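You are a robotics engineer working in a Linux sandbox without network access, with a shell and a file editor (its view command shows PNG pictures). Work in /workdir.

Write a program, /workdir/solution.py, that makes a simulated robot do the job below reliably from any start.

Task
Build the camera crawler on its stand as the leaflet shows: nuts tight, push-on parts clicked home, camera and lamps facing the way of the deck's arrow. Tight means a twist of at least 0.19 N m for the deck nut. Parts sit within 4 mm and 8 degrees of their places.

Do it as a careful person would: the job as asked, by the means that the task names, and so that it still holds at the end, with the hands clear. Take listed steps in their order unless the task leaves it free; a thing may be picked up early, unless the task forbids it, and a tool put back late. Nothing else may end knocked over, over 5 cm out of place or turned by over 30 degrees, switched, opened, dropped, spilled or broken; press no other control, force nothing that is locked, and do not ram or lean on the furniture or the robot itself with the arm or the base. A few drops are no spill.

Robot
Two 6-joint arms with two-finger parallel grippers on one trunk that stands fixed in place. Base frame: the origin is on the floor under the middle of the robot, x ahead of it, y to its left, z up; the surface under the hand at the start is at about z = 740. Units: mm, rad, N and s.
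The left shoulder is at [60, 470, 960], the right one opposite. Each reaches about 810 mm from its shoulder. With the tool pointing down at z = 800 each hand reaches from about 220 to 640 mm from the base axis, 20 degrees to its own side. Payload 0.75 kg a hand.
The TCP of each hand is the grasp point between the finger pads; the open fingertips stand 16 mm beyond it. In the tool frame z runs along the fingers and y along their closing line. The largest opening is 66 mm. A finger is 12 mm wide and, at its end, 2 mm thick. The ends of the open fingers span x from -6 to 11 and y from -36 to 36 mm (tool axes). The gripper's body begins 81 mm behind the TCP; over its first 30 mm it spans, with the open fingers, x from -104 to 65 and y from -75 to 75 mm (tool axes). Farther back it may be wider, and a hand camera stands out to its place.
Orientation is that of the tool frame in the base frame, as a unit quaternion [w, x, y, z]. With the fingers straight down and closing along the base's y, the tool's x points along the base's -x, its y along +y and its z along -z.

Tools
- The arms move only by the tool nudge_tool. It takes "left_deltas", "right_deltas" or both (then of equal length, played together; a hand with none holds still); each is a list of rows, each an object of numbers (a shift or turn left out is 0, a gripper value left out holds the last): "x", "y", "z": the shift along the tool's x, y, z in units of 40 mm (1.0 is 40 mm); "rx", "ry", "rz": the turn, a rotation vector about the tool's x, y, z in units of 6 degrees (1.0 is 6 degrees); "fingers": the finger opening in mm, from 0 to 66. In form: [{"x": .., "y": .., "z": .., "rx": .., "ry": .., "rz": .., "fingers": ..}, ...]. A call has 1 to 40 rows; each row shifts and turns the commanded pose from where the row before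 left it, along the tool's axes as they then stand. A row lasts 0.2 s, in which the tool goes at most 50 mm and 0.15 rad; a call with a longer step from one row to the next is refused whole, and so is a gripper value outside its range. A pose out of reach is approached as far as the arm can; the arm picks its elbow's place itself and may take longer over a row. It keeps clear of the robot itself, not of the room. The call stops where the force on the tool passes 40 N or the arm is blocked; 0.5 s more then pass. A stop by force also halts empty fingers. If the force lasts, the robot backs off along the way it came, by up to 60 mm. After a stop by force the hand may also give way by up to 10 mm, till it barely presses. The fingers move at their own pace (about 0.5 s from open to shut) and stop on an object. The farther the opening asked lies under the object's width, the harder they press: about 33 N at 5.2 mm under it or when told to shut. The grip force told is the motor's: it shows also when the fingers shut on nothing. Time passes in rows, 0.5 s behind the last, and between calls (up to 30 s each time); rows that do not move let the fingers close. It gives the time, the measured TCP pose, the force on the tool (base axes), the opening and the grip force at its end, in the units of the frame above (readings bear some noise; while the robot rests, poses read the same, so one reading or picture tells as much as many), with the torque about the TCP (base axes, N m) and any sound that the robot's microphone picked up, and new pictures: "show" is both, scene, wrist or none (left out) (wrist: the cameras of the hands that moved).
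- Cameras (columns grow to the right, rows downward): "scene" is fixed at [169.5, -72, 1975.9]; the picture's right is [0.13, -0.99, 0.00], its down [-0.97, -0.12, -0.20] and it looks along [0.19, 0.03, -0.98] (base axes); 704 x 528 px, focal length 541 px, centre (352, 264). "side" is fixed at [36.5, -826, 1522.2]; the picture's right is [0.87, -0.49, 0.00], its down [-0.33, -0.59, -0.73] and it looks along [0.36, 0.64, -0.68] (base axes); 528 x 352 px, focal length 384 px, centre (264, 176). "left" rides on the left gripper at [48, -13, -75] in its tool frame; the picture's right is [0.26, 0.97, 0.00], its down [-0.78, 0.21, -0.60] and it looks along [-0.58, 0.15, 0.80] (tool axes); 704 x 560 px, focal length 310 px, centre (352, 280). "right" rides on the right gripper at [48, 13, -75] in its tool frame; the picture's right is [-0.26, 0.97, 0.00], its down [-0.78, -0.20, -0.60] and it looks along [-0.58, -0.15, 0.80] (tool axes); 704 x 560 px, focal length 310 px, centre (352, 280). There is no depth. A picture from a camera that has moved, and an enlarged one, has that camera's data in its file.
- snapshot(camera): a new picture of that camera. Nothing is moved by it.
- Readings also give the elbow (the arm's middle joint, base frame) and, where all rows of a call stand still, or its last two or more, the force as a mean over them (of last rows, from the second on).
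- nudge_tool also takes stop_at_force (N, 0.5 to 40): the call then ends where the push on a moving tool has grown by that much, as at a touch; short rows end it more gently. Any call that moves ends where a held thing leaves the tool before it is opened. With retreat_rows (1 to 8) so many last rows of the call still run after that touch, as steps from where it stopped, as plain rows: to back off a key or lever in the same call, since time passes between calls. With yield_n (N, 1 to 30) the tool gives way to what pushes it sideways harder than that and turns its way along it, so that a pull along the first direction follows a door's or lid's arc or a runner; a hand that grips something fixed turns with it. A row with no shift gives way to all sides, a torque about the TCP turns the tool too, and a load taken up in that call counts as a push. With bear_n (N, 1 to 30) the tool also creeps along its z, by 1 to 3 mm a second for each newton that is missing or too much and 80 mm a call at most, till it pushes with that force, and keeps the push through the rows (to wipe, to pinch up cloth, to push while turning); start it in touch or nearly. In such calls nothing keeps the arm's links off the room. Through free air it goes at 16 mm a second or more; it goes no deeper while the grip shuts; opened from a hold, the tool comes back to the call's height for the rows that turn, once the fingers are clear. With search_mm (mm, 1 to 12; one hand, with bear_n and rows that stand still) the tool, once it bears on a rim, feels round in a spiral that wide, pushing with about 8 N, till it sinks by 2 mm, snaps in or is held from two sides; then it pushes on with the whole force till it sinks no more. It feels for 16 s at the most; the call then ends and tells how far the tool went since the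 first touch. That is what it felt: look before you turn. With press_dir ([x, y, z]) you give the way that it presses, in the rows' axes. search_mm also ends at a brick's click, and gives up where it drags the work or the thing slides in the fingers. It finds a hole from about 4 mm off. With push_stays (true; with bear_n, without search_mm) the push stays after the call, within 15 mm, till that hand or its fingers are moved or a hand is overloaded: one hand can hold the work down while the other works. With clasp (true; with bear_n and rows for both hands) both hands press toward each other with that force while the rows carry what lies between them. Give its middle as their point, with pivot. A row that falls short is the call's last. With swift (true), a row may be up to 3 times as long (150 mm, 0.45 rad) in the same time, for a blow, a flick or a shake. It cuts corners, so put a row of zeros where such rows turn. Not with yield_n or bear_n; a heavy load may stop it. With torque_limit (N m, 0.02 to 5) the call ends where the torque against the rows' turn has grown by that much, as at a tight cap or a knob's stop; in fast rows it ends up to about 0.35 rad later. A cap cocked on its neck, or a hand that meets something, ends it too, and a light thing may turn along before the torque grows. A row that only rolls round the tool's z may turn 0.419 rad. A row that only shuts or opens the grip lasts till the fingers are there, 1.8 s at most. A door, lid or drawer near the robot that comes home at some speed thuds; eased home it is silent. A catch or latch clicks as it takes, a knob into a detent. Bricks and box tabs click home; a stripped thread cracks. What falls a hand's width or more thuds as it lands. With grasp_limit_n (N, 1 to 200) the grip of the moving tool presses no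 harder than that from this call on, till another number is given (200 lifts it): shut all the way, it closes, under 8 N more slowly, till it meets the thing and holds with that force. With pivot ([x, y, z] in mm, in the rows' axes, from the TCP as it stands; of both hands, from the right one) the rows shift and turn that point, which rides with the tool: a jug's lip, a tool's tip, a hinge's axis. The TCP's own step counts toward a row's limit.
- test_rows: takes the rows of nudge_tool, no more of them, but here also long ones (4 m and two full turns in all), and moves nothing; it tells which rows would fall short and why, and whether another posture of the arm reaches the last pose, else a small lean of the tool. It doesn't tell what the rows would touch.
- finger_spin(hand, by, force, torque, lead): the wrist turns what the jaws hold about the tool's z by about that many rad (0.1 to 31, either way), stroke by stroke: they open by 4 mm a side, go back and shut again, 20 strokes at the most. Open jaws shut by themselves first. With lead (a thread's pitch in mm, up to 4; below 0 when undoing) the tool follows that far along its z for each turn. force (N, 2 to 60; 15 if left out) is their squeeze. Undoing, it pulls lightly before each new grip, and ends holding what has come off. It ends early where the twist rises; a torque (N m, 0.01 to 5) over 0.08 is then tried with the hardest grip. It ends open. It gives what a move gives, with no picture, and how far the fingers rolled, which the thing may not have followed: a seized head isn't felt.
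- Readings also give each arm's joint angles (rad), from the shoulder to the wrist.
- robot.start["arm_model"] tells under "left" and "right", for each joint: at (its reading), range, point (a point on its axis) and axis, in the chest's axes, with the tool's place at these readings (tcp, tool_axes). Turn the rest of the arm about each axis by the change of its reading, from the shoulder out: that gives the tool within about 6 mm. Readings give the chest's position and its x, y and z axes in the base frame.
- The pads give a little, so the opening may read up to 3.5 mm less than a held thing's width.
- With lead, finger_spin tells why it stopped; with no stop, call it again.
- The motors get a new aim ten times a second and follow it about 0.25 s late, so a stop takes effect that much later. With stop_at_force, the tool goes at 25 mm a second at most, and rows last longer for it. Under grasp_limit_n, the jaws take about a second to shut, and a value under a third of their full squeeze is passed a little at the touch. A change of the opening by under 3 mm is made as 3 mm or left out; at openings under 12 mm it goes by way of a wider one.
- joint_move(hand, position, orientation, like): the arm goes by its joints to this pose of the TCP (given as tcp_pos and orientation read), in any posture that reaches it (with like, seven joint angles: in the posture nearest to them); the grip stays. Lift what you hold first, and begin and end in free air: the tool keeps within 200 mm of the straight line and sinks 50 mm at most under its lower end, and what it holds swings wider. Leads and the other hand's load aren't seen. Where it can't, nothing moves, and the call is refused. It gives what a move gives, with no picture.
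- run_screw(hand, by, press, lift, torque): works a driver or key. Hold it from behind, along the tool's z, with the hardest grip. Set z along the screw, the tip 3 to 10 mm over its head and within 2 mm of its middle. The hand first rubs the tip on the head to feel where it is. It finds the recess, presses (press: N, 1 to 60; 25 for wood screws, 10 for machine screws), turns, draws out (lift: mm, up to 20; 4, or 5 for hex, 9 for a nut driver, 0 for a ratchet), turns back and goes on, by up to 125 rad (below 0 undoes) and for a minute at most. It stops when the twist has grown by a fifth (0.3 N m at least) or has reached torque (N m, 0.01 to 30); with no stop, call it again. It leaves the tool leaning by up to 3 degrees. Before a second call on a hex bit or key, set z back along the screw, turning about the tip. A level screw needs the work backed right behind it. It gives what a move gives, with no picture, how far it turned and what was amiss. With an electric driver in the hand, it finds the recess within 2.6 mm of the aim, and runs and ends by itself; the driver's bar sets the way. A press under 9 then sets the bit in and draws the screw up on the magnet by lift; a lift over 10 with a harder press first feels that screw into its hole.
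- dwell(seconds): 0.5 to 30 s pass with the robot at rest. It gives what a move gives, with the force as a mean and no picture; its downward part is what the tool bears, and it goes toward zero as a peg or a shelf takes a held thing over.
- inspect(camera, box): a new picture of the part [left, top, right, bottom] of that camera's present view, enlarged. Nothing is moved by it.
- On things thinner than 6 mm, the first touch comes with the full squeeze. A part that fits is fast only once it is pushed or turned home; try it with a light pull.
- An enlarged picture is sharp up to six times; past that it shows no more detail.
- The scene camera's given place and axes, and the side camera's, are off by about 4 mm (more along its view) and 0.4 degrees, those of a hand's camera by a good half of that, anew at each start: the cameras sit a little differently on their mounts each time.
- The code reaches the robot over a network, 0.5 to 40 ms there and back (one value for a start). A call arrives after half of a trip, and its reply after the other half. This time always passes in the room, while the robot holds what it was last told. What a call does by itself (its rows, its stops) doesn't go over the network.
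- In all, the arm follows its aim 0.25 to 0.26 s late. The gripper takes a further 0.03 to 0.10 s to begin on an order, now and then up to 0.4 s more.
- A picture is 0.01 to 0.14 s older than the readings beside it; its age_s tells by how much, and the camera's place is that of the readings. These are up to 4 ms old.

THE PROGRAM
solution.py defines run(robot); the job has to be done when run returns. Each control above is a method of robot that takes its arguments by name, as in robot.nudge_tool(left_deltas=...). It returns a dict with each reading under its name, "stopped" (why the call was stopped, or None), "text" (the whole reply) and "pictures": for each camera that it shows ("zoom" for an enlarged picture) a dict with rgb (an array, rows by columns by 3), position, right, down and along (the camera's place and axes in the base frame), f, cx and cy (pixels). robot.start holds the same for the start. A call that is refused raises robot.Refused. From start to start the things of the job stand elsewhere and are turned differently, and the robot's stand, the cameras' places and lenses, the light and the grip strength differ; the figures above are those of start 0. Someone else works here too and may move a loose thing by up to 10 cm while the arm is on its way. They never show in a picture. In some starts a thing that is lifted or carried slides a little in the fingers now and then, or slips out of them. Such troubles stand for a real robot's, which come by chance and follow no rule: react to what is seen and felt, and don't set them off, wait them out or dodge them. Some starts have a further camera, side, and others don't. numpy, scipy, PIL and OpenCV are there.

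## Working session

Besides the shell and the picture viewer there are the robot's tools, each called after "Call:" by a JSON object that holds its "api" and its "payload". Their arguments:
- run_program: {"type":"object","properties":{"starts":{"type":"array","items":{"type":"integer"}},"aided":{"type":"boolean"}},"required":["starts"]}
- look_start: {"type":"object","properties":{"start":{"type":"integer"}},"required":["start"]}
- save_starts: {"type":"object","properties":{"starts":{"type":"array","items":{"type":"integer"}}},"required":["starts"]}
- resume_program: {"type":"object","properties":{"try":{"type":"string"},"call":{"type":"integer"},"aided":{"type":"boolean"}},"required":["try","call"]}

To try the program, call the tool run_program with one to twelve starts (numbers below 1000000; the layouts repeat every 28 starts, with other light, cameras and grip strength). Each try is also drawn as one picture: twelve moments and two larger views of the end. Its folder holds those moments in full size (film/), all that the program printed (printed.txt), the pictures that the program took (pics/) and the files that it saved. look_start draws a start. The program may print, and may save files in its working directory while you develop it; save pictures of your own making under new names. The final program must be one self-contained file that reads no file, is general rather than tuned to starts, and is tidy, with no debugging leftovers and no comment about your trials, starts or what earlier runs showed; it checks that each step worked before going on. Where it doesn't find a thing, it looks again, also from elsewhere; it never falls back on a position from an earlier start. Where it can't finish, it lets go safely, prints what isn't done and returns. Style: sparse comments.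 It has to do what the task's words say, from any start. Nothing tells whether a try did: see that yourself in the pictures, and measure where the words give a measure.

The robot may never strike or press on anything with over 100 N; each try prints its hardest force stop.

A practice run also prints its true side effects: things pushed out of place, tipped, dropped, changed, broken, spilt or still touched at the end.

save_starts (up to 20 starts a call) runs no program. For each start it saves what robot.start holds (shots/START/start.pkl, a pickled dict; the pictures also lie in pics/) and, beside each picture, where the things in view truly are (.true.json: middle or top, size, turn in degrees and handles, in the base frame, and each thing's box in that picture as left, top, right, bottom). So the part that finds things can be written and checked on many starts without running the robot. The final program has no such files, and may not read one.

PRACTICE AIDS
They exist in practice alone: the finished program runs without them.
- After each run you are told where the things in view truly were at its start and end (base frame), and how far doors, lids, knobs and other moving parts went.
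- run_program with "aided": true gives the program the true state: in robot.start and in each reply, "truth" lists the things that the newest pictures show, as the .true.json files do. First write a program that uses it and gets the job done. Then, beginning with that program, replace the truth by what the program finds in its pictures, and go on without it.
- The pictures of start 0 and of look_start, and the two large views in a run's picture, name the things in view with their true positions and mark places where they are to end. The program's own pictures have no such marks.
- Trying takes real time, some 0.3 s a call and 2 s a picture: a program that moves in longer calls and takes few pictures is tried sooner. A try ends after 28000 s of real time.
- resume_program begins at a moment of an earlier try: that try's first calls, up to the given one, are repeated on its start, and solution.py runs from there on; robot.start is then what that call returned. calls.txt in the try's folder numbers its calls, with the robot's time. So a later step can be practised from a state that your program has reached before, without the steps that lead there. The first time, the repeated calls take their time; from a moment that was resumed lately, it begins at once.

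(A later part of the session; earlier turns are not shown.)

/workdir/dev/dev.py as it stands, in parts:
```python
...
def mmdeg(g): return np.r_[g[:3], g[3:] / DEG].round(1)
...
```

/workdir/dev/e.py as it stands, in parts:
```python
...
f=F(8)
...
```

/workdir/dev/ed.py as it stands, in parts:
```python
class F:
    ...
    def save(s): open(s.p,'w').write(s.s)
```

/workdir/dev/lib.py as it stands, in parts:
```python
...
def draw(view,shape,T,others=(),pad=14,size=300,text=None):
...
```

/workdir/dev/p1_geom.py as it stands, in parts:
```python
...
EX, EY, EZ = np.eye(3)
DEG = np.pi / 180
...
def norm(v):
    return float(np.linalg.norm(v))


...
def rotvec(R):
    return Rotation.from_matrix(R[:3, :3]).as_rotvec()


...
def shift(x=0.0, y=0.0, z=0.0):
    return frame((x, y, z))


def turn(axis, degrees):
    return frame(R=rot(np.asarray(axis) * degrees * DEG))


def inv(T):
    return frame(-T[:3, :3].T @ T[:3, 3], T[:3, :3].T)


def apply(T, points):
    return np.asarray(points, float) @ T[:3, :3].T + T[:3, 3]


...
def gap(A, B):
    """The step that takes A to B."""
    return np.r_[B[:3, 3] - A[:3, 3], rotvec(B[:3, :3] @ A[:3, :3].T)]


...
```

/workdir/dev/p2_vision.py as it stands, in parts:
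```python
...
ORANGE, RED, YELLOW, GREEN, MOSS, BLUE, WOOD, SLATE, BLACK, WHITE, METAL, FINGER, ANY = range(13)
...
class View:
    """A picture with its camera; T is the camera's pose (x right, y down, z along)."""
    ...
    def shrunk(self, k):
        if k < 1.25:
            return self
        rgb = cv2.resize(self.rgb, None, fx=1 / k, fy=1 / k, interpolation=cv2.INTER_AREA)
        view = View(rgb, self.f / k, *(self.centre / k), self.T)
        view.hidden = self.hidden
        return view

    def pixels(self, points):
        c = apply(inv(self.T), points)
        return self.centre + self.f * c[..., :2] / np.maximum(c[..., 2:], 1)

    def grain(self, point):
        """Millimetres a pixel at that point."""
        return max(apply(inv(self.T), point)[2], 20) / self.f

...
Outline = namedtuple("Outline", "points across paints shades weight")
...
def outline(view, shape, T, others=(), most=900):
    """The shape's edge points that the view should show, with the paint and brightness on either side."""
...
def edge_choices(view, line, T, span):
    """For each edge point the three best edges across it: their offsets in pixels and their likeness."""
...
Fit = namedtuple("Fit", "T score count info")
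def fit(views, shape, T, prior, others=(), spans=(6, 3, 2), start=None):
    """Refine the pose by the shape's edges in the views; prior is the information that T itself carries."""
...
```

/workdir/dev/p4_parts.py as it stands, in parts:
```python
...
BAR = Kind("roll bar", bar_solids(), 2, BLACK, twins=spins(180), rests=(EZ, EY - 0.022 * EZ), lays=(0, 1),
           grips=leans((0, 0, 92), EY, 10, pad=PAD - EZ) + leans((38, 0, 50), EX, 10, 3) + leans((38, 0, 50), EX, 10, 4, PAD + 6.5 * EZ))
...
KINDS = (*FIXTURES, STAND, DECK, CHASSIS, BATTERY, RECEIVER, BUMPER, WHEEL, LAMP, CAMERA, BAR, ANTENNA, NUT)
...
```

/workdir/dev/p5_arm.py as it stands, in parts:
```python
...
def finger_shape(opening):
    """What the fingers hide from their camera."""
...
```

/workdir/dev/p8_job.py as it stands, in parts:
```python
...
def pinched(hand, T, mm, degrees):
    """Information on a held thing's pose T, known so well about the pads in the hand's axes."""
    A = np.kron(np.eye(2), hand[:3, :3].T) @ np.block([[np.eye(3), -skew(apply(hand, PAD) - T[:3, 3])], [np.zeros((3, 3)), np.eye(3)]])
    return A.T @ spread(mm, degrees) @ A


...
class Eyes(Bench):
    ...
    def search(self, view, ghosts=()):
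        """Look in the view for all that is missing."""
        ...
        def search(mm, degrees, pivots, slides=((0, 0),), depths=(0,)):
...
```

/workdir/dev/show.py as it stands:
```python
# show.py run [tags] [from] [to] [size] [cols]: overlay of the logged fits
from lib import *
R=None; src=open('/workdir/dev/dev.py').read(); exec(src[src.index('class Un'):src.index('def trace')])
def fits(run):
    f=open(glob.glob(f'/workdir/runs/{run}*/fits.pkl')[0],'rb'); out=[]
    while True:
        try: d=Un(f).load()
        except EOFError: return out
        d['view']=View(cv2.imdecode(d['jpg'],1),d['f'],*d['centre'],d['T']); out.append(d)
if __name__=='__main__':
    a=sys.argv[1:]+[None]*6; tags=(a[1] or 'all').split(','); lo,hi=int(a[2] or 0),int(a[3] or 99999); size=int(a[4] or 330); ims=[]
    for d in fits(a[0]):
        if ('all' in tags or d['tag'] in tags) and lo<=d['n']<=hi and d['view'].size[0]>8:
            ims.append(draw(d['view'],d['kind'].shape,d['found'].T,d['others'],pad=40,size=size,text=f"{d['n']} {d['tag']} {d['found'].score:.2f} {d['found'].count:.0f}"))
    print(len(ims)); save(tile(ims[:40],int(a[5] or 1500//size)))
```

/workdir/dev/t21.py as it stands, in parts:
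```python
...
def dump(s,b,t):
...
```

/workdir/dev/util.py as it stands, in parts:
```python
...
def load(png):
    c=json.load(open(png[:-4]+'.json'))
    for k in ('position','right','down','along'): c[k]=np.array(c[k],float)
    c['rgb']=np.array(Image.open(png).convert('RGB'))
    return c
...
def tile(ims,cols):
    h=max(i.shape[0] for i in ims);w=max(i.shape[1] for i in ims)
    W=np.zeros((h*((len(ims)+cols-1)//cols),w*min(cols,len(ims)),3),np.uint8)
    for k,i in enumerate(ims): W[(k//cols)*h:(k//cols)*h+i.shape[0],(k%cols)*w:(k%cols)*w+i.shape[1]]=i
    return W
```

View /workdir/pics/m.png

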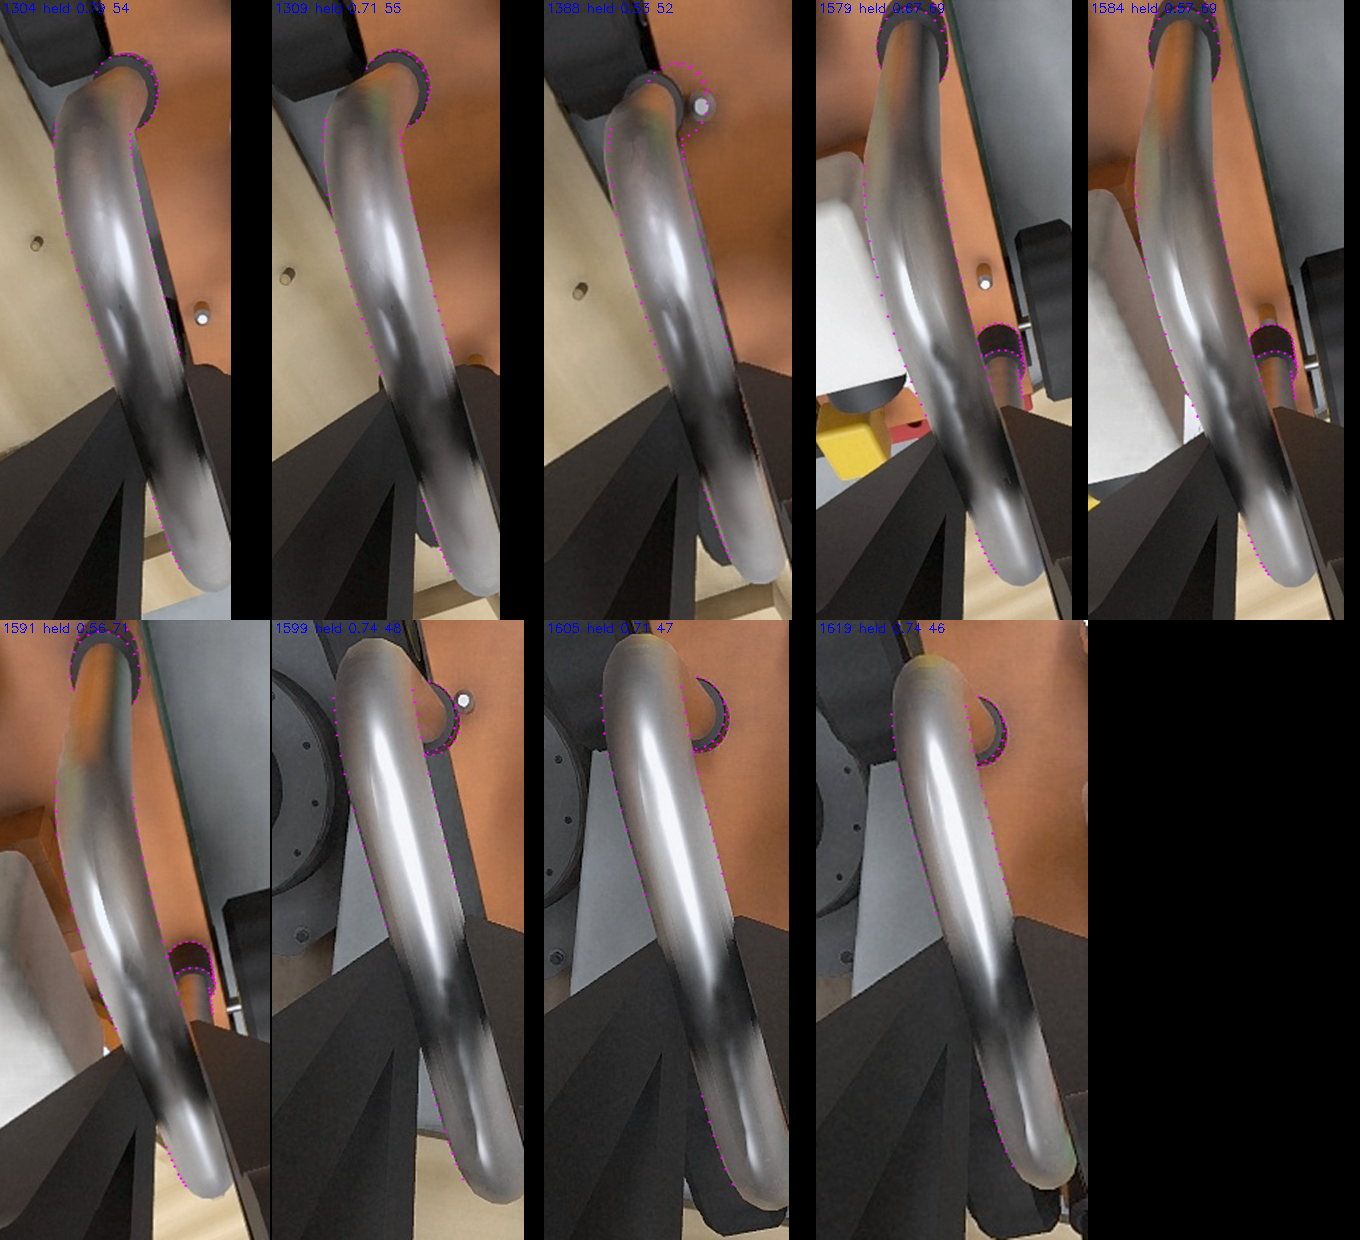

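```bash
cd /workdir/dev; cat lib.py; cat dev.py | head -120; ls /workdir/runs | tail -30
```

```text
from util import *
import time,pickle,sys
def trace(*a): pass
def use(*ps):
    for p in ps: f=glob.glob(f'/workdir/dev/p{p}_*.py')[0]; exec(compile(open(f).read(),f,'exec'),globals())
use(*sorted(os.path.basename(f)[1] for f in glob.glob('/workdir/dev/p[1-9]_*.py')))
NAME={'work stand':STAND,'crawler chassis':CHASSIS,'crawler deck':DECK,'drive wheel unit':WHEEL,'battery pack':BATTERY,'crawler bumper':BUMPER,'radio receiver':RECEIVER,'mast camera':CAMERA,'deck nut':NUT,'roll bar':BAR}
def scene(s):
    d=sorted(glob.glob(f'/workdir/runs/*_start{s}/truth.json'))[0][:-11]; w=load(d+'/pics/002_scene.png'); g=white_balance(View.of(w))
    tiles=[View.of(load(f)) for f in sorted(glob.glob(d+'/pics/*zoom.png'))]
    return mosaic(View.of(w,g),[t for t in tiles if abs(t.f/tiles[0].f-1)<.01]),json.load(open(d+'/truth.json'))
def pic(v): return dict(rgb=v.rgb,f=v.f,cx=v.centre[0],cy=v.centre[1],position=v.T[:3,3],right=v.T[:3,0],down=v.T[:3,1],along=v.T[:3,2])
def draw(view,shape,T,others=(),pad=14,size=300,text=None):
    line=outline(view,shape,T,others,3000); uv=view.pixels(apply(T,line.points))
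    if not len(uv): return np.zeros((10,10,3),np.uint8)
    lo=np.maximum(uv.min(0)-pad,0).astype(int); hi=np.minimum(uv.max(0)+pad,view.size).astype(int); k=size/max(hi-lo)
    im=cv2.resize(view.rgb[lo[1]:hi[1],lo[0]:hi[0]],None,fx=k,fy=k,interpolation=cv2.INTER_CUBIC)
    im=(255*(np.arange(256)/255)**0.8).astype(np.uint8)[im]
    for p in (uv-lo)*k-0.5: cv2.circle(im,tuple((p*16).astype(int)),10,(255,0,255),-1,cv2.LINE_AA,4)
    if text: cv2.putText(im,text,(2,12),0,.42,(0,0,255),1)
    return im
class A:
    def __init__(s,side): s.side=side; s.offsets=np.zeros(6); s.base=np.eye(4)
    forward=Arm.forward; inverse=Arm.inverse
def found(s):
    th=[Thing(KINDS[k],T) for k,T in pickle.load(open(f'/tmp/found{s}.pkl','rb'))]
    d=sorted(glob.glob(f'/workdir/runs/*_start{s}/truth.json'))[0][:-11]; eye=np.array(json.load(open(d+'/pics/002_scene.json'))['position'])
    ter=Terrain([t for t in th if t.kind in FIXTURES])
    for t in th:
        if t.kind not in FIXTURES:
            T=settled(t.kind,t.T,ter,eye); t.flat=T is not t.T
            if t.flat: t.T=T
    return th


# ---------------------------------------------------------------- dev harness
import pickle, time, traceback, os, json
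np.set_printoptions(precision=2, suppress=True, linewidth=220)
class Counted:
    def __init__(s, robot, n=0): s.truth = None; s.r, s.n, s.start, s.Refused, s.clock = robot, n, robot.start, robot.Refused, 0
    def __getattr__(s, name):
        def call(**kw):
            s.n += 1; r = getattr(s.r, name)(**kw); s.clock = r.get("clock", s.clock); s.truth = r.get("truth") or s.truth
            odd = [l for l in r["text"].split("\n") if l and not l.startswith(("left_", "right_", "chest", "clock", "stops so far", "picture", "Picture", "truth")) and "joints allow" not in l]
            if odd and name not in ("inspect", "snapshot"): say("TEXT", name, " | ".join(odd).replace("(the readings are from after the stop)", "").replace("; the commanded pose is now the measured one", " CMD=MEAS")[:600])
            return r
        return call
R = None; LOG = open("log.txt", "w", buffering=1); T0 = time.time(); FITS = open("fits.pkl", "wb")
def say(*a): print(f"[{R.n}]", *[f"{x:.2f}" if isinstance(x, (float, np.floating)) else x for x in a], file=LOG)
def mmdeg(g): return np.r_[g[:3], g[3:] / DEG].round(1)
class Pk(pickle.Pickler):
    def persistent_id(s, o):
        if o is R: return ("robot", 0)
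        if isinstance(o, Kind): return ("kind", KINDS.index(o))
        if isinstance(o, Shape): return ("shape", [k.shape for k in KINDS].index(o)) if any(k.shape is o for k in KINDS) else ("finger", round(2 * np.abs(o.lo[0][1] + 0.5)) if False else round(2 * (-o.hi[0][1] + 0.5)))
        if isinstance(o, type) and o.__name__ in ("Thing", "Seat", "Arm", "Job", "View", "Fit", "Option"): return ("cls", o.__name__)
class Un(pickle.Unpickler):
    def persistent_load(s, p):
        a, b = p
        return R if a == "robot" else KINDS[b] if a == "kind" else KINDS[b].shape if a == "shape" else finger_shape(b) if a == "finger" else globals()[b]
def trace(what, *a):
    if what == "nudge":
        arm = a[0]; say("  nudge", arm.side[0], a[1], a[2] or "", arm.pose[:3, 3].round(1), "F", arm.force, "w", arm.width, "bias", (arm.bias * 1e3).round(0)) if VERBOSE else None
    elif what == "fit":
        tag, view, thing, found = a[:4]
        say("fit", tag, thing.kind.name, found.score, round(found.count), mmdeg(a[4] if len(a) > 4 else gap(thing.T, found.T)), "at", found.T[:3, 3].round(1), thing.votes.round(1) if len(thing.votes) > 1 else "")
        Pk(FITS).dump(dict(n=R.n, tag=tag, kind=thing.kind, before=thing.T, found=found, T=view.T, f=view.f, centre=view.centre, others=JOB.around(view, thing if thing is not JOB.station else JOB.stand),
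                           jpg=cv2.imencode(".jpg", view.rgb if view.rgb.shape[1] < 800 else view.rgb[:8, :8], [1, 95])[1])); FITS.flush()
    elif what == "seated":
        view, seat, found = a
        say("fit seated", seat.kind.name, found.score, round(found.count), mmdeg(gap(np.eye(4), found.T)))
        Pk(FITS).dump(dict(n=R.n, tag="seated", kind=seat.kind, before=np.eye(4), found=found, T=view.T, f=view.f, centre=view.centre, others=view.hidden, jpg=cv2.imencode(".jpg", view.rgb, [1, 95])[1])); FITS.flush()
    elif what == "checkpoint":
        for t in a[0].loose + a[0].seats: t.relief = None
        with open(f"ck{R.n}.pkl", "wb") as f: Pk(f).dump(a[0])
        say("CHECKPOINT", sum(s.filled for s in a[0].seats), f"clock {R.clock:.1f} real {time.time() - T0:.0f} cpu {time.process_time():.0f}")
    elif what == "survey": say("survey", [(t.kind.name[:4], t.middle.round().tolist()) for t in a[1].loose])
    elif what == "reach": say("  reach", a[0], mmdeg(a[1])) if VERBOSE else None
    elif what == "lower": say("  lower", a[0], mmdeg(a[1]), a[2])
    elif what == "drag": say("  drag", mmdeg(a[0]), *a[1:])
    elif what == "pinch": say("pinch", a[0], a[1], mmdeg(a[2]))
    elif what == "hover": a[0].hover = a[1:3]; trace("checkpoint", a[0])
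    elif what == "truth":
        if "truth" in R.start:
            t = R.snapshot(camera="scene").get("truth", [])
            t = t["things"] if isinstance(t, dict) else t
            say("truth", [(x["name"].split()[-1], *x["centre"][:2], x["yaw"], x["tilt"], x["foot_top_z"]) for x in t if "centre" in x and (norm(np.array(x["centre"])[:2] - a[0].middle[:2]) < 12 and x["name"] in NAME and NAME[x["name"]] is a[0].kind or "chassis" in x["name"] or "stand" in x["name"])], "model", a[0].middle.round(1), round(heading(a[0].T)))
    elif what == "relative":
        if R.truth:
            t = R.truth["things"] if isinstance(R.truth, dict) else R.truth
            near = lambda thing: min([np.array(x["centre"]) - thing.middle for x in t if NAME.get(x["name"]) is thing.kind], key=norm, default=None)
            e1, e2 = near(a[0]), near(a[1].base)
            if e1 is not None and e2 is not None: say("RELERR", a[0].kind.name, (e1 - e2).round(1), "tool", ((e1 - e2) @ next(x for x in JOB.arms if x.load).pose[:3, :3]).round(1), "base", e2.round(1))
    elif what == "trouble": say("TROUBLE", a[0], "@", [x.name for x in traceback.extract_tb(a[0].__traceback__)][1:], "" if isinstance(a[0], Trouble) else traceback.format_exc())
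    elif what == "station": say("station", a[0][:2, 3], heading(a[0]), a[1], a[2])
    else: say(what, *a)
NAME={'work stand':STAND,'crawler chassis':CHASSIS,'crawler deck':DECK,'drive wheel unit':WHEEL,'battery pack':BATTERY,'crawler bumper':BUMPER,'radio receiver':RECEIVER,'mast camera':CAMERA,'deck nut':NUT,'roll bar':BAR}
VERBOSE = False; RESUME = None; EXPERIMENT = None
def run(robot):
    global R, JOB
    global RESUME
    if robot.start['clock'] < 1: RESUME = None
    if RESUME and not RESUME[1]:
        import glob
        cks = [(abs(float(l.split("clock ")[1].split()[0]) - robot.start["clock"]), int(l[1:l.index("]")]), p.split("/")[3]) for t in RESUME[0].split(",") for p in glob.glob(f"/workdir/runs/{t}*/log.txt") for l in open(p) if "CHECKPOINT" in l]
        RESUME = min(cks)[2], min(cks)[1]; print(min(cks))
    R = Counted(robot, RESUME[1] if RESUME else 0)
    try:
        JOB = Un(open(f"/workdir/runs/{RESUME[0]}/ck{RESUME[1]}.pkl", "rb")).load() if RESUME else Job(R)
        if RESUME and RESUME[0] < '035':
            JOB.calibrated = JOB.laid_out = True; JOB.ghosts = []; JOB.shunned = Bench(JOB.arms).shunned
        if RESUME and RESUME[0] < '036':
            JOB.tows = 0
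            for a in JOB.arms: a.sag = np.array([0, -0.022, -0.012, 0, 0, 0]) if a.adrift else a.bias
            for t in JOB.loose + JOB.seats:
                if t.kind is LAMP: t.votes = np.array([t.votes[0], 0, t.votes[1], 0])
        JOB.reserve = getattr(JOB,'reserve',0)
        JOB.shunned = {k: v if len(v) == 2 * len(k.grips) else np.zeros(2 * len(k.grips)) for k, v in JOB.shunned.items()}
        for x in JOB.seats: x.threaded = getattr(x, 'threaded', False)
        for a in JOB.arms: a.base = getattr(a, 'base', np.eye(4))
        (EXPERIMENT or Job.build)(JOB)
    except Exception:
        say(traceback.format_exc()); print(traceback.format_exc()[-300:])
    if not EXPERIMENT: JOB.stand_down()
    import resource
    print("rss", resource.getrusage(0).ru_maxrss // 1024, "done", sum(s.done for s in JOB.seats), "calls", R.n, f"real {time.time() - T0:.0f} cpu {time.process_time():.0f}", "filled", sum(s.filled for s in JOB.seats))
050_start1030
050_start1032
050_start1033
050_start1034
050_start1035
051_start1032
052_start2016
052_start2017
052_start2018
052_start2019
052_start2020
052_start2021
052_start2022
053_start2023
053_start2024
053_start2025
053_start2026
053_start2027
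053_start2028
053_start2034
054_start2027
055_start2027
056_start2027
057_start2029
057_start2030
057_start2031
057_start2032
057_start2033
057_start2035
057_start2036
```

```bash
cd /workdir/dev; cat > t60.py <<'E'
from show import *
ims=[]
runs=sorted(os.path.basename(p) for p in glob.glob('/workdir/runs/05[237]_start*'))
if len(sys.argv)>1: runs=sys.argv[1:]
for run in runs:
    for d in fits(run):
        if d['kind'] is BAR and d['tag']=='held':
            view,others=d['view'],d['others']; hand=others[-1][1]; f0=d['found']
            t=time.time(); fs=[]
            for a in (0,-3,3,-6,6,-10,10,-14,14):
                T=f0.T@shift(z=92)@turn(EX,a)@shift(z=-92)
                fs.append(fit([view.shrunk(0.3/view.grain(T[:3,3]))],BAR.shape,T,pinched(hand,T,(3,0.4,3),(2,5,2)),others,(8,5,3)))
            fs=[fit([view],BAR.shape,f.T,pinched(hand,f.T,(3,0.4,3),(2,5,2)),others,(5,3)) for f in fs]
            b=max(fs+[f0],key=lambda f:(f.score-0.35)*f.count)
            g=mmdeg(gap(np.eye(4),inv(f0.T)@b.T)) if False else np.r_[(inv(f0.T)@b.T)[:3,3],rotvec(inv(f0.T)@b.T)/DEG].round(1)
            if norm(g[:3])>1.2:
                print(run[-4:],d['n'],f"{f0.score:.2f} {f0.count:.0f} -> {b.score:.2f} {b.count:.0f}",g,f"{time.time()-t:.1f}s")
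                ims+=[draw(view,BAR.shape,f.T,others,pad=40,size=380,text=f"{d['n']} {f.score:.2f} {f.count:.0f}") for f in (f0,b)]
save(tile(ims[:40],10))
E
time python3 t60.py
```

```text
2018 1600 0.68 46 -> 0.83 34 [ 1.  -9.7  0.4 -6.   0.6 -0.1] 0.5s
2024 1535 0.74 24 -> 0.73 25 [-0.1 -2.6 -2.  -1.8  0.2  0.1] 0.2s
2024 1538 0.86 24 -> 0.84 26 [-0.  -2.1 -1.5 -1.5  0.  -0. ] 0.6s
2024 1543 0.87 24 -> 0.89 25 [-1.2 -2.8  0.8 -1.7  1.4  0.3] 0.5s
2024 1558 0.95 23 -> 0.91 26 [-0.3 -1.1 -0.7 -0.8  0.4  0. ] 0.4s
2028 1500 0.81 35 -> 0.80 36 [-1.7  4.8  0.1  3.   1.3  0.2] 0.2s
2028 1508 0.54 39 -> 0.72 39 [-3.3 15.5  1.5  9.8  0.3  0.2] 0.5s
2028 1523 0.88 33 -> 0.86 35 [ 2.  -0.   0.6  0.  -1.5 -0.1] 0.4s
2028 1527 0.69 25 -> 0.75 38 [ 4.  -1.6  0.1 -1.  -2.1 -0.3] 0.2s
2028 1533 0.53 33 -> 0.68 37 [-0.7 13.7  0.   8.5 -1.5 -0.1] 0.5s
2034 1289 0.44 45 -> 0.62 31 [-2.5 19.7  2.8 12.2  1.5 -0.9] 0.4s
2034 1298 0.36 38 -> 0.70 25 [-5.2 16.9  2.2 10.4  2.6 -0.8] 0.4s
2034 1308 0.43 45 -> 0.67 36 [-4.6 20.8  3.9 13.   2.6 -0.9] 0.4s
2034 1318 0.43 39 -> 0.77 26 [-6.2 18.3  3.1 11.3  4.1 -1.3] 0.7s
2034 1328 0.44 45 -> 0.66 36 [-3.7 20.6  3.9 12.9  2.3 -1.1] 0.4s
2034 1352 0.33 47 -> 0.72 20 [-5.5 15.   1.7  9.3  3.3 -0.3] 0.4s
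2032 1388 0.53 52 -> 0.72 50 [  1.  -20.2   1.3 -12.6  -2.    0.2] 0.4s
2032 1392 0.57 52 -> 0.77 47 [-0.2 -4.  -0.  -2.5  0.6 -0.2] 0.4s
2032 1398 0.54 53 -> 0.77 47 [-1.1 -2.9  0.2 -1.8  1.3 -0.1] 0.7s
2032 1443 0.59 43 -> 0.82 34 [-1.4 -8.4  0.4 -5.3  1.3 -0.2] 0.9s
2032 1447 0.68 45 -> 0.83 37 [ 0.7 -3.9  0.2 -2.5 -0.2 -0. ] 0.4s
2032 1451 0.75 41 -> 0.86 35 [ 0.  -1.3  0.1 -0.8  0.3 -0. ] 0.4s
2032 1525 0.55 40 -> 0.56 62 [ -3.2 -21.7   1.2 -13.7   2.6   0.1] 0.9s
2032 1545 0.62 42 -> 0.59 57 [ -5.2 -19.2   0.4 -12.1   4.6   0.4] 0.6s
2035 1673 0.62 23 -> 0.64 24 [ 2.8  0.5  0.5  0.3 -2.9  0.2] 0.5s
real	1m31.555s
user	1m19.027s
sys	0m1.464s
```

View /workdir/pics/m.png

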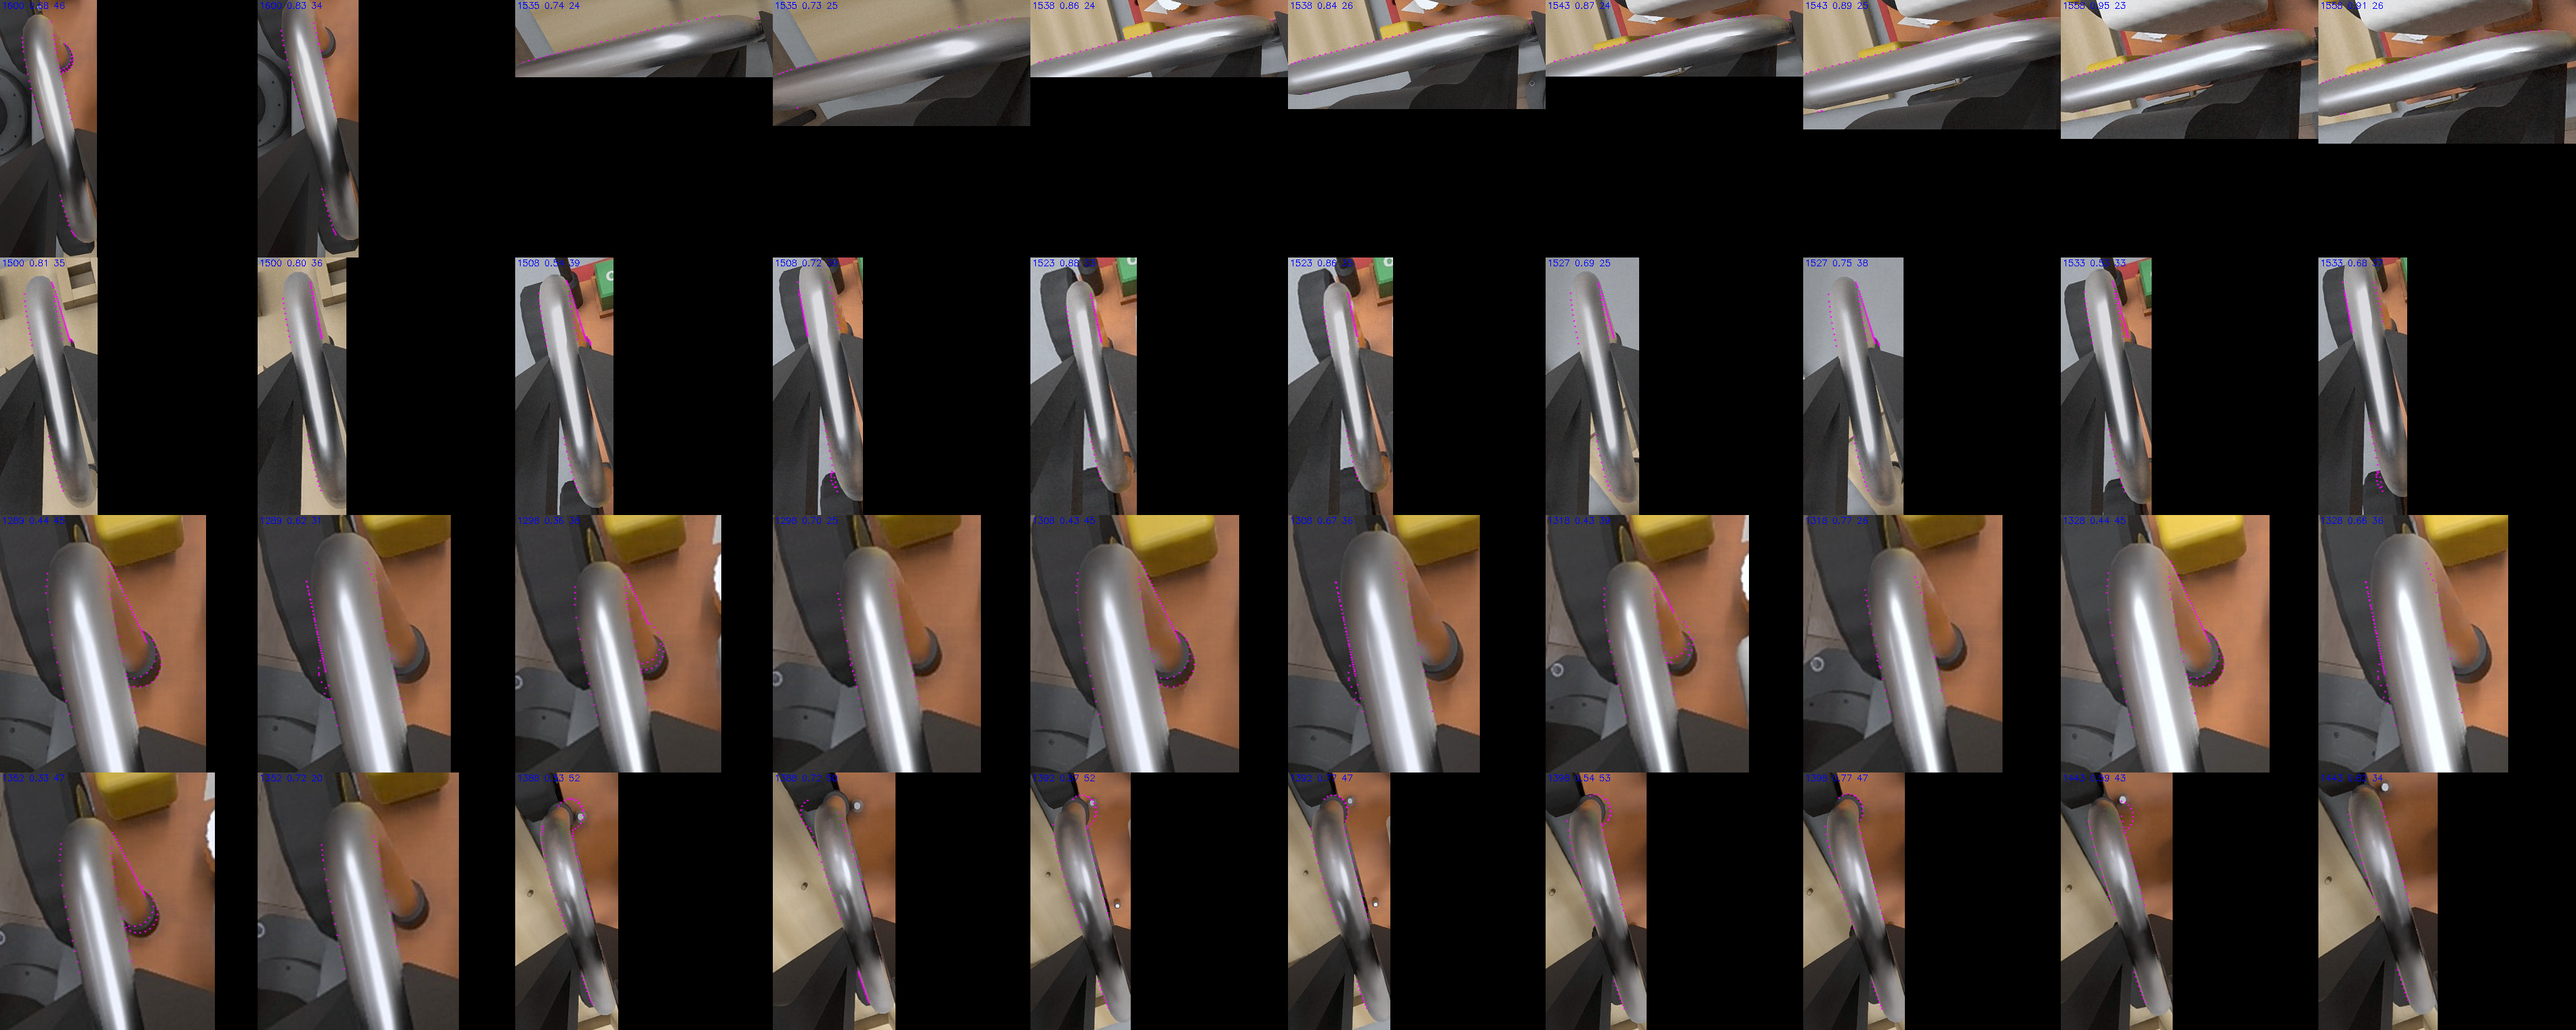

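```bash
cd /workdir/dev; cat > t60.py <<'E'
from show import *
ims=[]
runs=sorted(os.path.basename(p) for p in glob.glob('/workdir/runs/05[237]_start*'))
if not os.path.exists('/tmp/barviews.pkl'):
    out=[]
    for run in runs:
        for d in fits(run):
            if d['kind'] is BAR and d['tag']=='held': d['run']=run; del d['view']; out.append(d)
    pickle.dump([dict(d,kind=None,found=tuple(d['found']),others=[([k.shape for k in KINDS].index(s) if any(k.shape is s for k in KINDS) else -1,T) for s,T in d['others']]) for d in out],open('/tmp/barviews.pkl','wb'))
def proof(view, shape, T, others, paint):
    line = outline(view, shape, T, others)
    line = Outline(*(a[(line.paints == paint).any(1)] for a in line))
    if not len(line.weight): return 0.0
    places, scores = edge_choices(view, line, T, 3)
    misses = places - (view.pixels(apply(T, line.points)) * line.across).sum(1)[:, None]
    return line.weight @ ((scores * np.exp(-0.5 * (misses * view.grain(T[:3, 3]) / 0.5) ** 2)).max(1) - 0.4)
for d in pickle.load(open('/tmp/barviews.pkl','rb')):
            view=View(cv2.imdecode(d['jpg'],1),d['f'],*d['centre'],d['T']); others=[(KINDS[k].shape if k>=0 else finger_shape(9),T) for k,T in d['others']]
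            hand=others[-1][1]; f0=Fit(*d['found']); run=d['run']
            t=time.time(); fs=[]; small=view.shrunk(0.3/view.grain(f0.T[:3,3]))
            for a in range(-20,21,2):
                T=f0.T@shift(z=92)@turn(EX,a)@shift(z=-92)
                fs.append(fit([small],BAR.shape,T,pinched(hand,T,(2,0.4,2),(1,3,1)),others,(7,4,3)))
            pr=lambda f: proof(small,BAR.shape,f.T,others,BLACK)
            b=max(fs,key=pr)
            g=np.r_[(inv(f0.T)@b.T)[:3,3],rotvec(inv(f0.T)@b.T)/DEG].round(1)
            if norm(g[:3])>1.2 and pr(b)>max(pr(f0),0)+1:
                print(run[-4:],d['n'],f"{f0.score:.2f} {f0.count:.0f} {pr(f0):.1f} -> {b.score:.2f} {b.count:.0f} {pr(b):.1f}",g,f"{time.time()-t:.1f}s")
                ims+=[draw(view,BAR.shape,f.T,others,pad=40,size=380,text=f"{d['n']} {f.score:.2f} {f.count:.0f}")[:,:200] for f in (f0,b)]
save(np.vstack([np.hstack([np.pad(i,((0,380-i.shape[0]),(0,200-i.shape[1]),(0,0))) for i in (ims+[ims[0]*0]*8)[k:k+8]]) for k in range(0,min(len(ims),32),8)]))
E
time python3 t60.py
```

```text
2018 1607 0.66 46 3.2 -> 0.65 49 4.6 [ -1.7 -17.9   1.4 -11.2   0.7   0.1] 0.8s
2021 1566 0.54 59 2.0 -> 0.44 53 3.3 [ 1.4 17.8  2.  11.2 -0.2 -0.1] 0.8s
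2021 1574 0.46 58 0.0 -> 0.43 52 2.5 [-0.2 17.8  2.  11.2  0.6  0. ] 0.9s
2022 1411 0.70 53 0.5 -> 0.55 56 3.7 [ 0.5 19.7  1.2 12.3 -0.2 -0.3] 0.8s
2026 1418 0.41 74 -1.5 -> 0.30 46 1.3 [ -0.4 -15.3   1.2  -9.6   0.2  -0.2] 1.0s
2028 1508 0.54 39 4.1 -> 0.65 54 6.7 [-2.1 15.8  0.8  9.9  0.6  0.1] 0.9s
2028 1523 0.88 33 4.7 -> 0.70 46 6.3 [ 2.  10.6  0.2  6.6 -1.5 -0.1] 0.8s
2028 1527 0.69 25 0.0 -> 0.78 51 3.4 [ 4.8 -1.3 -0.8 -0.9 -2.4 -0.5] 0.4s
2028 1533 0.53 33 4.0 -> 0.64 53 6.1 [-1.9 14.4 -0.4  8.8  0.2 -0.3] 0.9s
2028 1554 0.86 35 3.9 -> 0.70 43 6.2 [-4.1 10.7  0.2  6.7  1.5 -0. ] 0.8s
2034 1289 0.44 45 0.8 -> 0.64 26 3.5 [ 0.2 18.6  2.2 11.6  0.2 -0.5] 0.8s
2034 1298 0.36 38 -3.2 -> 0.66 25 3.2 [-0.4 16.7  1.6 10.4  0.8 -0.7] 0.8s
2034 1308 0.43 45 0.5 -> 0.64 36 6.3 [-4.2 20.9  3.3 13.   2.4 -0.7] 0.9s
2034 1318 0.43 39 -1.8 -> 0.65 31 4.4 [-5.7 20.2  2.7 12.5  3.2 -0.9] 0.9s
2034 1328 0.44 45 0.7 -> 0.64 36 5.8 [-3.6 20.6  3.2 12.9  2.1 -0.8] 0.9s
2034 1352 0.33 47 -3.6 -> 0.64 35 4.9 [-3.7 21.5  2.8 13.4  2.  -0.5] 0.9s
2032 1309 0.71 55 0.6 -> 0.62 55 3.3 [ -0.6 -19.9   1.4 -12.4   0.5  -0.3] 0.8s
2032 1388 0.53 52 -2.8 -> 0.69 55 7.4 [  0.5 -20.3   1.4 -12.7  -0.7   0.1] 0.9s
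2032 1392 0.57 52 -5.5 -> 0.77 48 3.4 [-0.2 -4.   0.2 -2.5  0.5 -0.2] 0.8s
2032 1398 0.54 53 -4.2 -> 0.73 49 7.0 [-0.9 -2.8 -0.  -1.7  0.7 -0.1] 0.8s
2032 1443 0.59 43 -0.6 -> 0.62 52 3.9 [ -2.9 -16.5   1.  -10.3   1.    0. ] 0.8s
2032 1451 0.75 41 1.9 -> 0.83 39 4.1 [ 1.2 -1.2  0.2 -0.8 -0.5  0.1] 0.9s
2032 1472 0.89 35 4.0 -> 0.80 52 9.0 [-1.7 -2.2 -0.3 -1.4  1.  -0. ] 0.9s
2032 1476 0.88 38 7.3 -> 0.81 52 9.8 [-1.3 -2.5 -0.2 -1.6  0.7 -0. ] 0.8s
2035 1605 0.71 47 5.4 -> 0.74 48 7.4 [ -2.5 -18.    1.5 -11.3   1.    0.1] 0.9s
2035 1619 0.74 46 4.9 -> 0.73 47 7.4 [ -3.2 -17.4   1.4 -10.9   1.2  -0.1] 0.9s
real	2m25.638s
user	2m15.587s
sys	0m1.268s
```

View /workdir/pics/m.png

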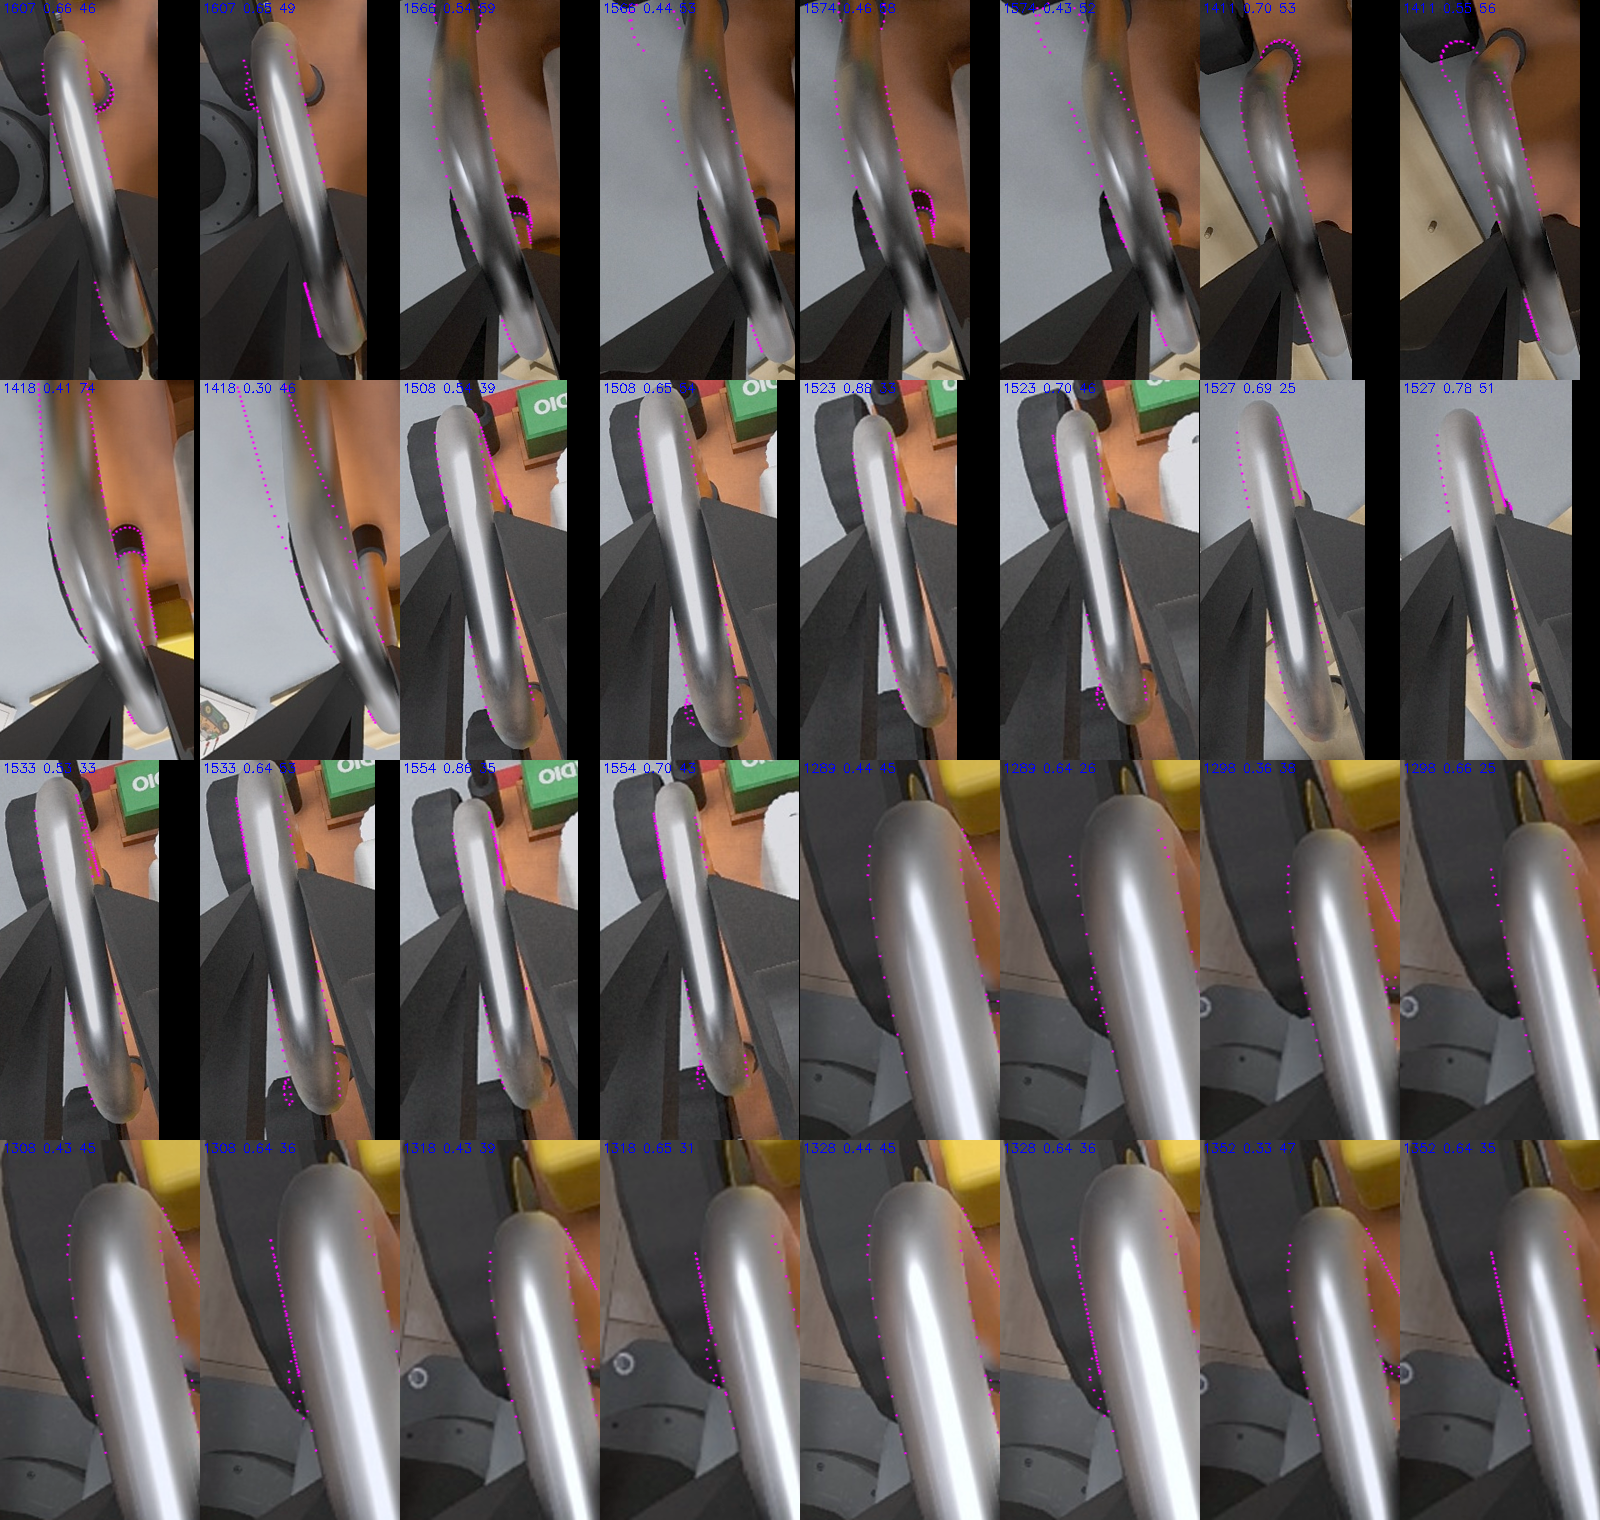

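```bash
cd /workdir/dev; cat > t61.py <<'E'
import re,glob,sys,numpy as np
def v(l): return np.array(re.search(r'\[([^]]*)\]',l[l.index(']')+1:]).group(1).split(),float)
for d in sorted(glob.glob('/workdir/runs/'+sys.argv[1]+'_start*')):
    out=[];cur=[]
    for l in open(d+'/log.txt'):
        m=re.search(r'say (hover|down|felt|seen) ([a-z ]+) \[',l)
        if not m or m.group(2)!=sys.argv[2]: continue
        w=m.group(1); x=v(l)
        if w=='hover': cur.append([]); h=x
        elif w in('down','felt'): cur[-1].append(('F' if w=='felt' else '')+f"{x[2]:.0f}")
        else: out.append(f"{len(cur)}x:"+','.join(cur[-1])+f">({x[0]:.0f},{x[1]:.0f})"); cur=[]
    print(d[-13:],' | '.join(out))
E
python3 t61.py "05[0237]" "roll bar"; grep -n "Seat(\|depth\|HELD_ABOVE" p7_plan.py | head -20
```

```text
050_start1023 2x:10,8,4,1>(-1,0) | 1x:8,4,0>(1,1)
050_start1024 1x:8,2,0>(-0,0)
050_start1030 1x:12,7,2>(-0,-1) | 1x:9,6,1>(-1,0)
050_start1032 
050_start1033 1x:8,3,2>(0,-0)
050_start1034 1x:1>(-1,-0) | 1x:6>(-1,0) | 2x:>(-6,-9) | 4x:10,6,6>(-0,1) | 3x:3,2>(1,1)
050_start1035 1x:5,1>(-1,1) | 2x:7,4,3>(-0,0)
052_start2016 2x:9,6,1>(-0,-1) | 2x:11,10,3,0>(-0,0)
052_start2017 1x:6,3,0>(-1,-0) | 1x:8,5,1>(-1,-0)
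052_start2018 1x:8,2>(0,0) | 1x:10,7,6>(0,1)
052_start2019 1x:8,3,1>(-0,-0) | 2x:6,5>(0,-1)
052_start2020 1x:9,6,1>(-1,-0) | 2x:8,3,0>(-0,-0)
052_start2021 1x:8,4,0>(-1,-1) | 1x:8,5,4>(-0,-0)
052_start2022 1x:7,4,1>(-1,-1) | 2x:8,4,1>(0,-1)
053_start2023 1x:8,6,2,1>(0,0) | 1x:6,2,1>(0,-0)
053_start2024 2x:9,6,3,2>(1,-0) | 1x:8,6,4,1>(0,0)
053_start2025 1x:11,7,3,2>(-1,-1) | 1x:6,0>(1,0)
053_start2026 1x:3,1>(0,0) | 1x:4,0>(0,1)
053_start2027 
053_start2028 1x:8,2>(-0,-0) | 2x:10,5,0>(-3,7) | 3x:8,1>(1,3)
053_start2034 1x:10,5,-0>(-3,3) | 1x:11,6,1>(-3,5) | 4x:6,0>(-0,1) | 3x:11,4,0>(1,0)
057_start2029 1x:9,4,2>(-1,0) | 3x:3,1>(-0,0)
057_start2030 1x:9,5,1>(-0,-0) | 1x:8,4,1>(-0,0)
057_start2031 1x:8,1>(0,-0) | 2x:9,5,1>(0,-0)
057_start2032 13x:10,6,0>(-3,-4) | 7x:8,5,2,0>(7,-5) | 3x:8,4,2,2>(15,-7) | 6x:8,6,5>(6,0) | 3x:9,6,0>(2,2)
057_start2033 
057_start2035 2x:8,7,1>(0,0) | 4x:7,3,2>(1,-0)
057_start2036 
11:HELD_ABOVE = {BUMPER: 14.0, NUT: 6.0}
14:class Seat(Thing):
15:    """A part in its place on the crawler; depth is how far it goes into what takes it."""
17:    def __init__(self, step, kind, base, place, depth):
20:        self.step, self.base, self.depth = step, base, depth
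25:        return self.T @ shift(z=HELD_ABOVE.get(self.kind, 0))
38:    chassis = Seat(2, CHASSIS, stand, shift(z=46), 10)
39:    deck = Seat(5, DECK, chassis, shift(z=43.8), 17.5)
41:            *(Seat(3, WHEEL, chassis, shift(i * 78, j * 24.7, 24) @ turn(EZ, 90 - 90 * j), 16) for i in BOTH for j in BOTH),
42:            Seat(4, BATTERY, chassis, shift(z=27.5), 12),
43:            *(Seat(4, BUMPER, chassis, shift(i * 113, 0, 10), 15.5) for i in BOTH),
45:            *(Seat(6, NUT, deck, shift(i * 50, 0, 4), 13.5) for i in BOTH),
46:            Seat(7, RECEIVER, deck, shift(-83, 0, 16), 6),
47:            Seat(7, CAMERA, deck, shift(z=4), 18),
48:            *(Seat(8, LAMP, deck, shift(82, j * 30, 4), 11) for j in BOTH),
49:            *(Seat(9, ANTENNA, deck, shift(-86, j * 38, 4), 11.5) for j in BOTH),
50:            *(Seat(10, BAR, deck, shift(0, j * 40, 4), 11.2) for j in BOTH)]
```

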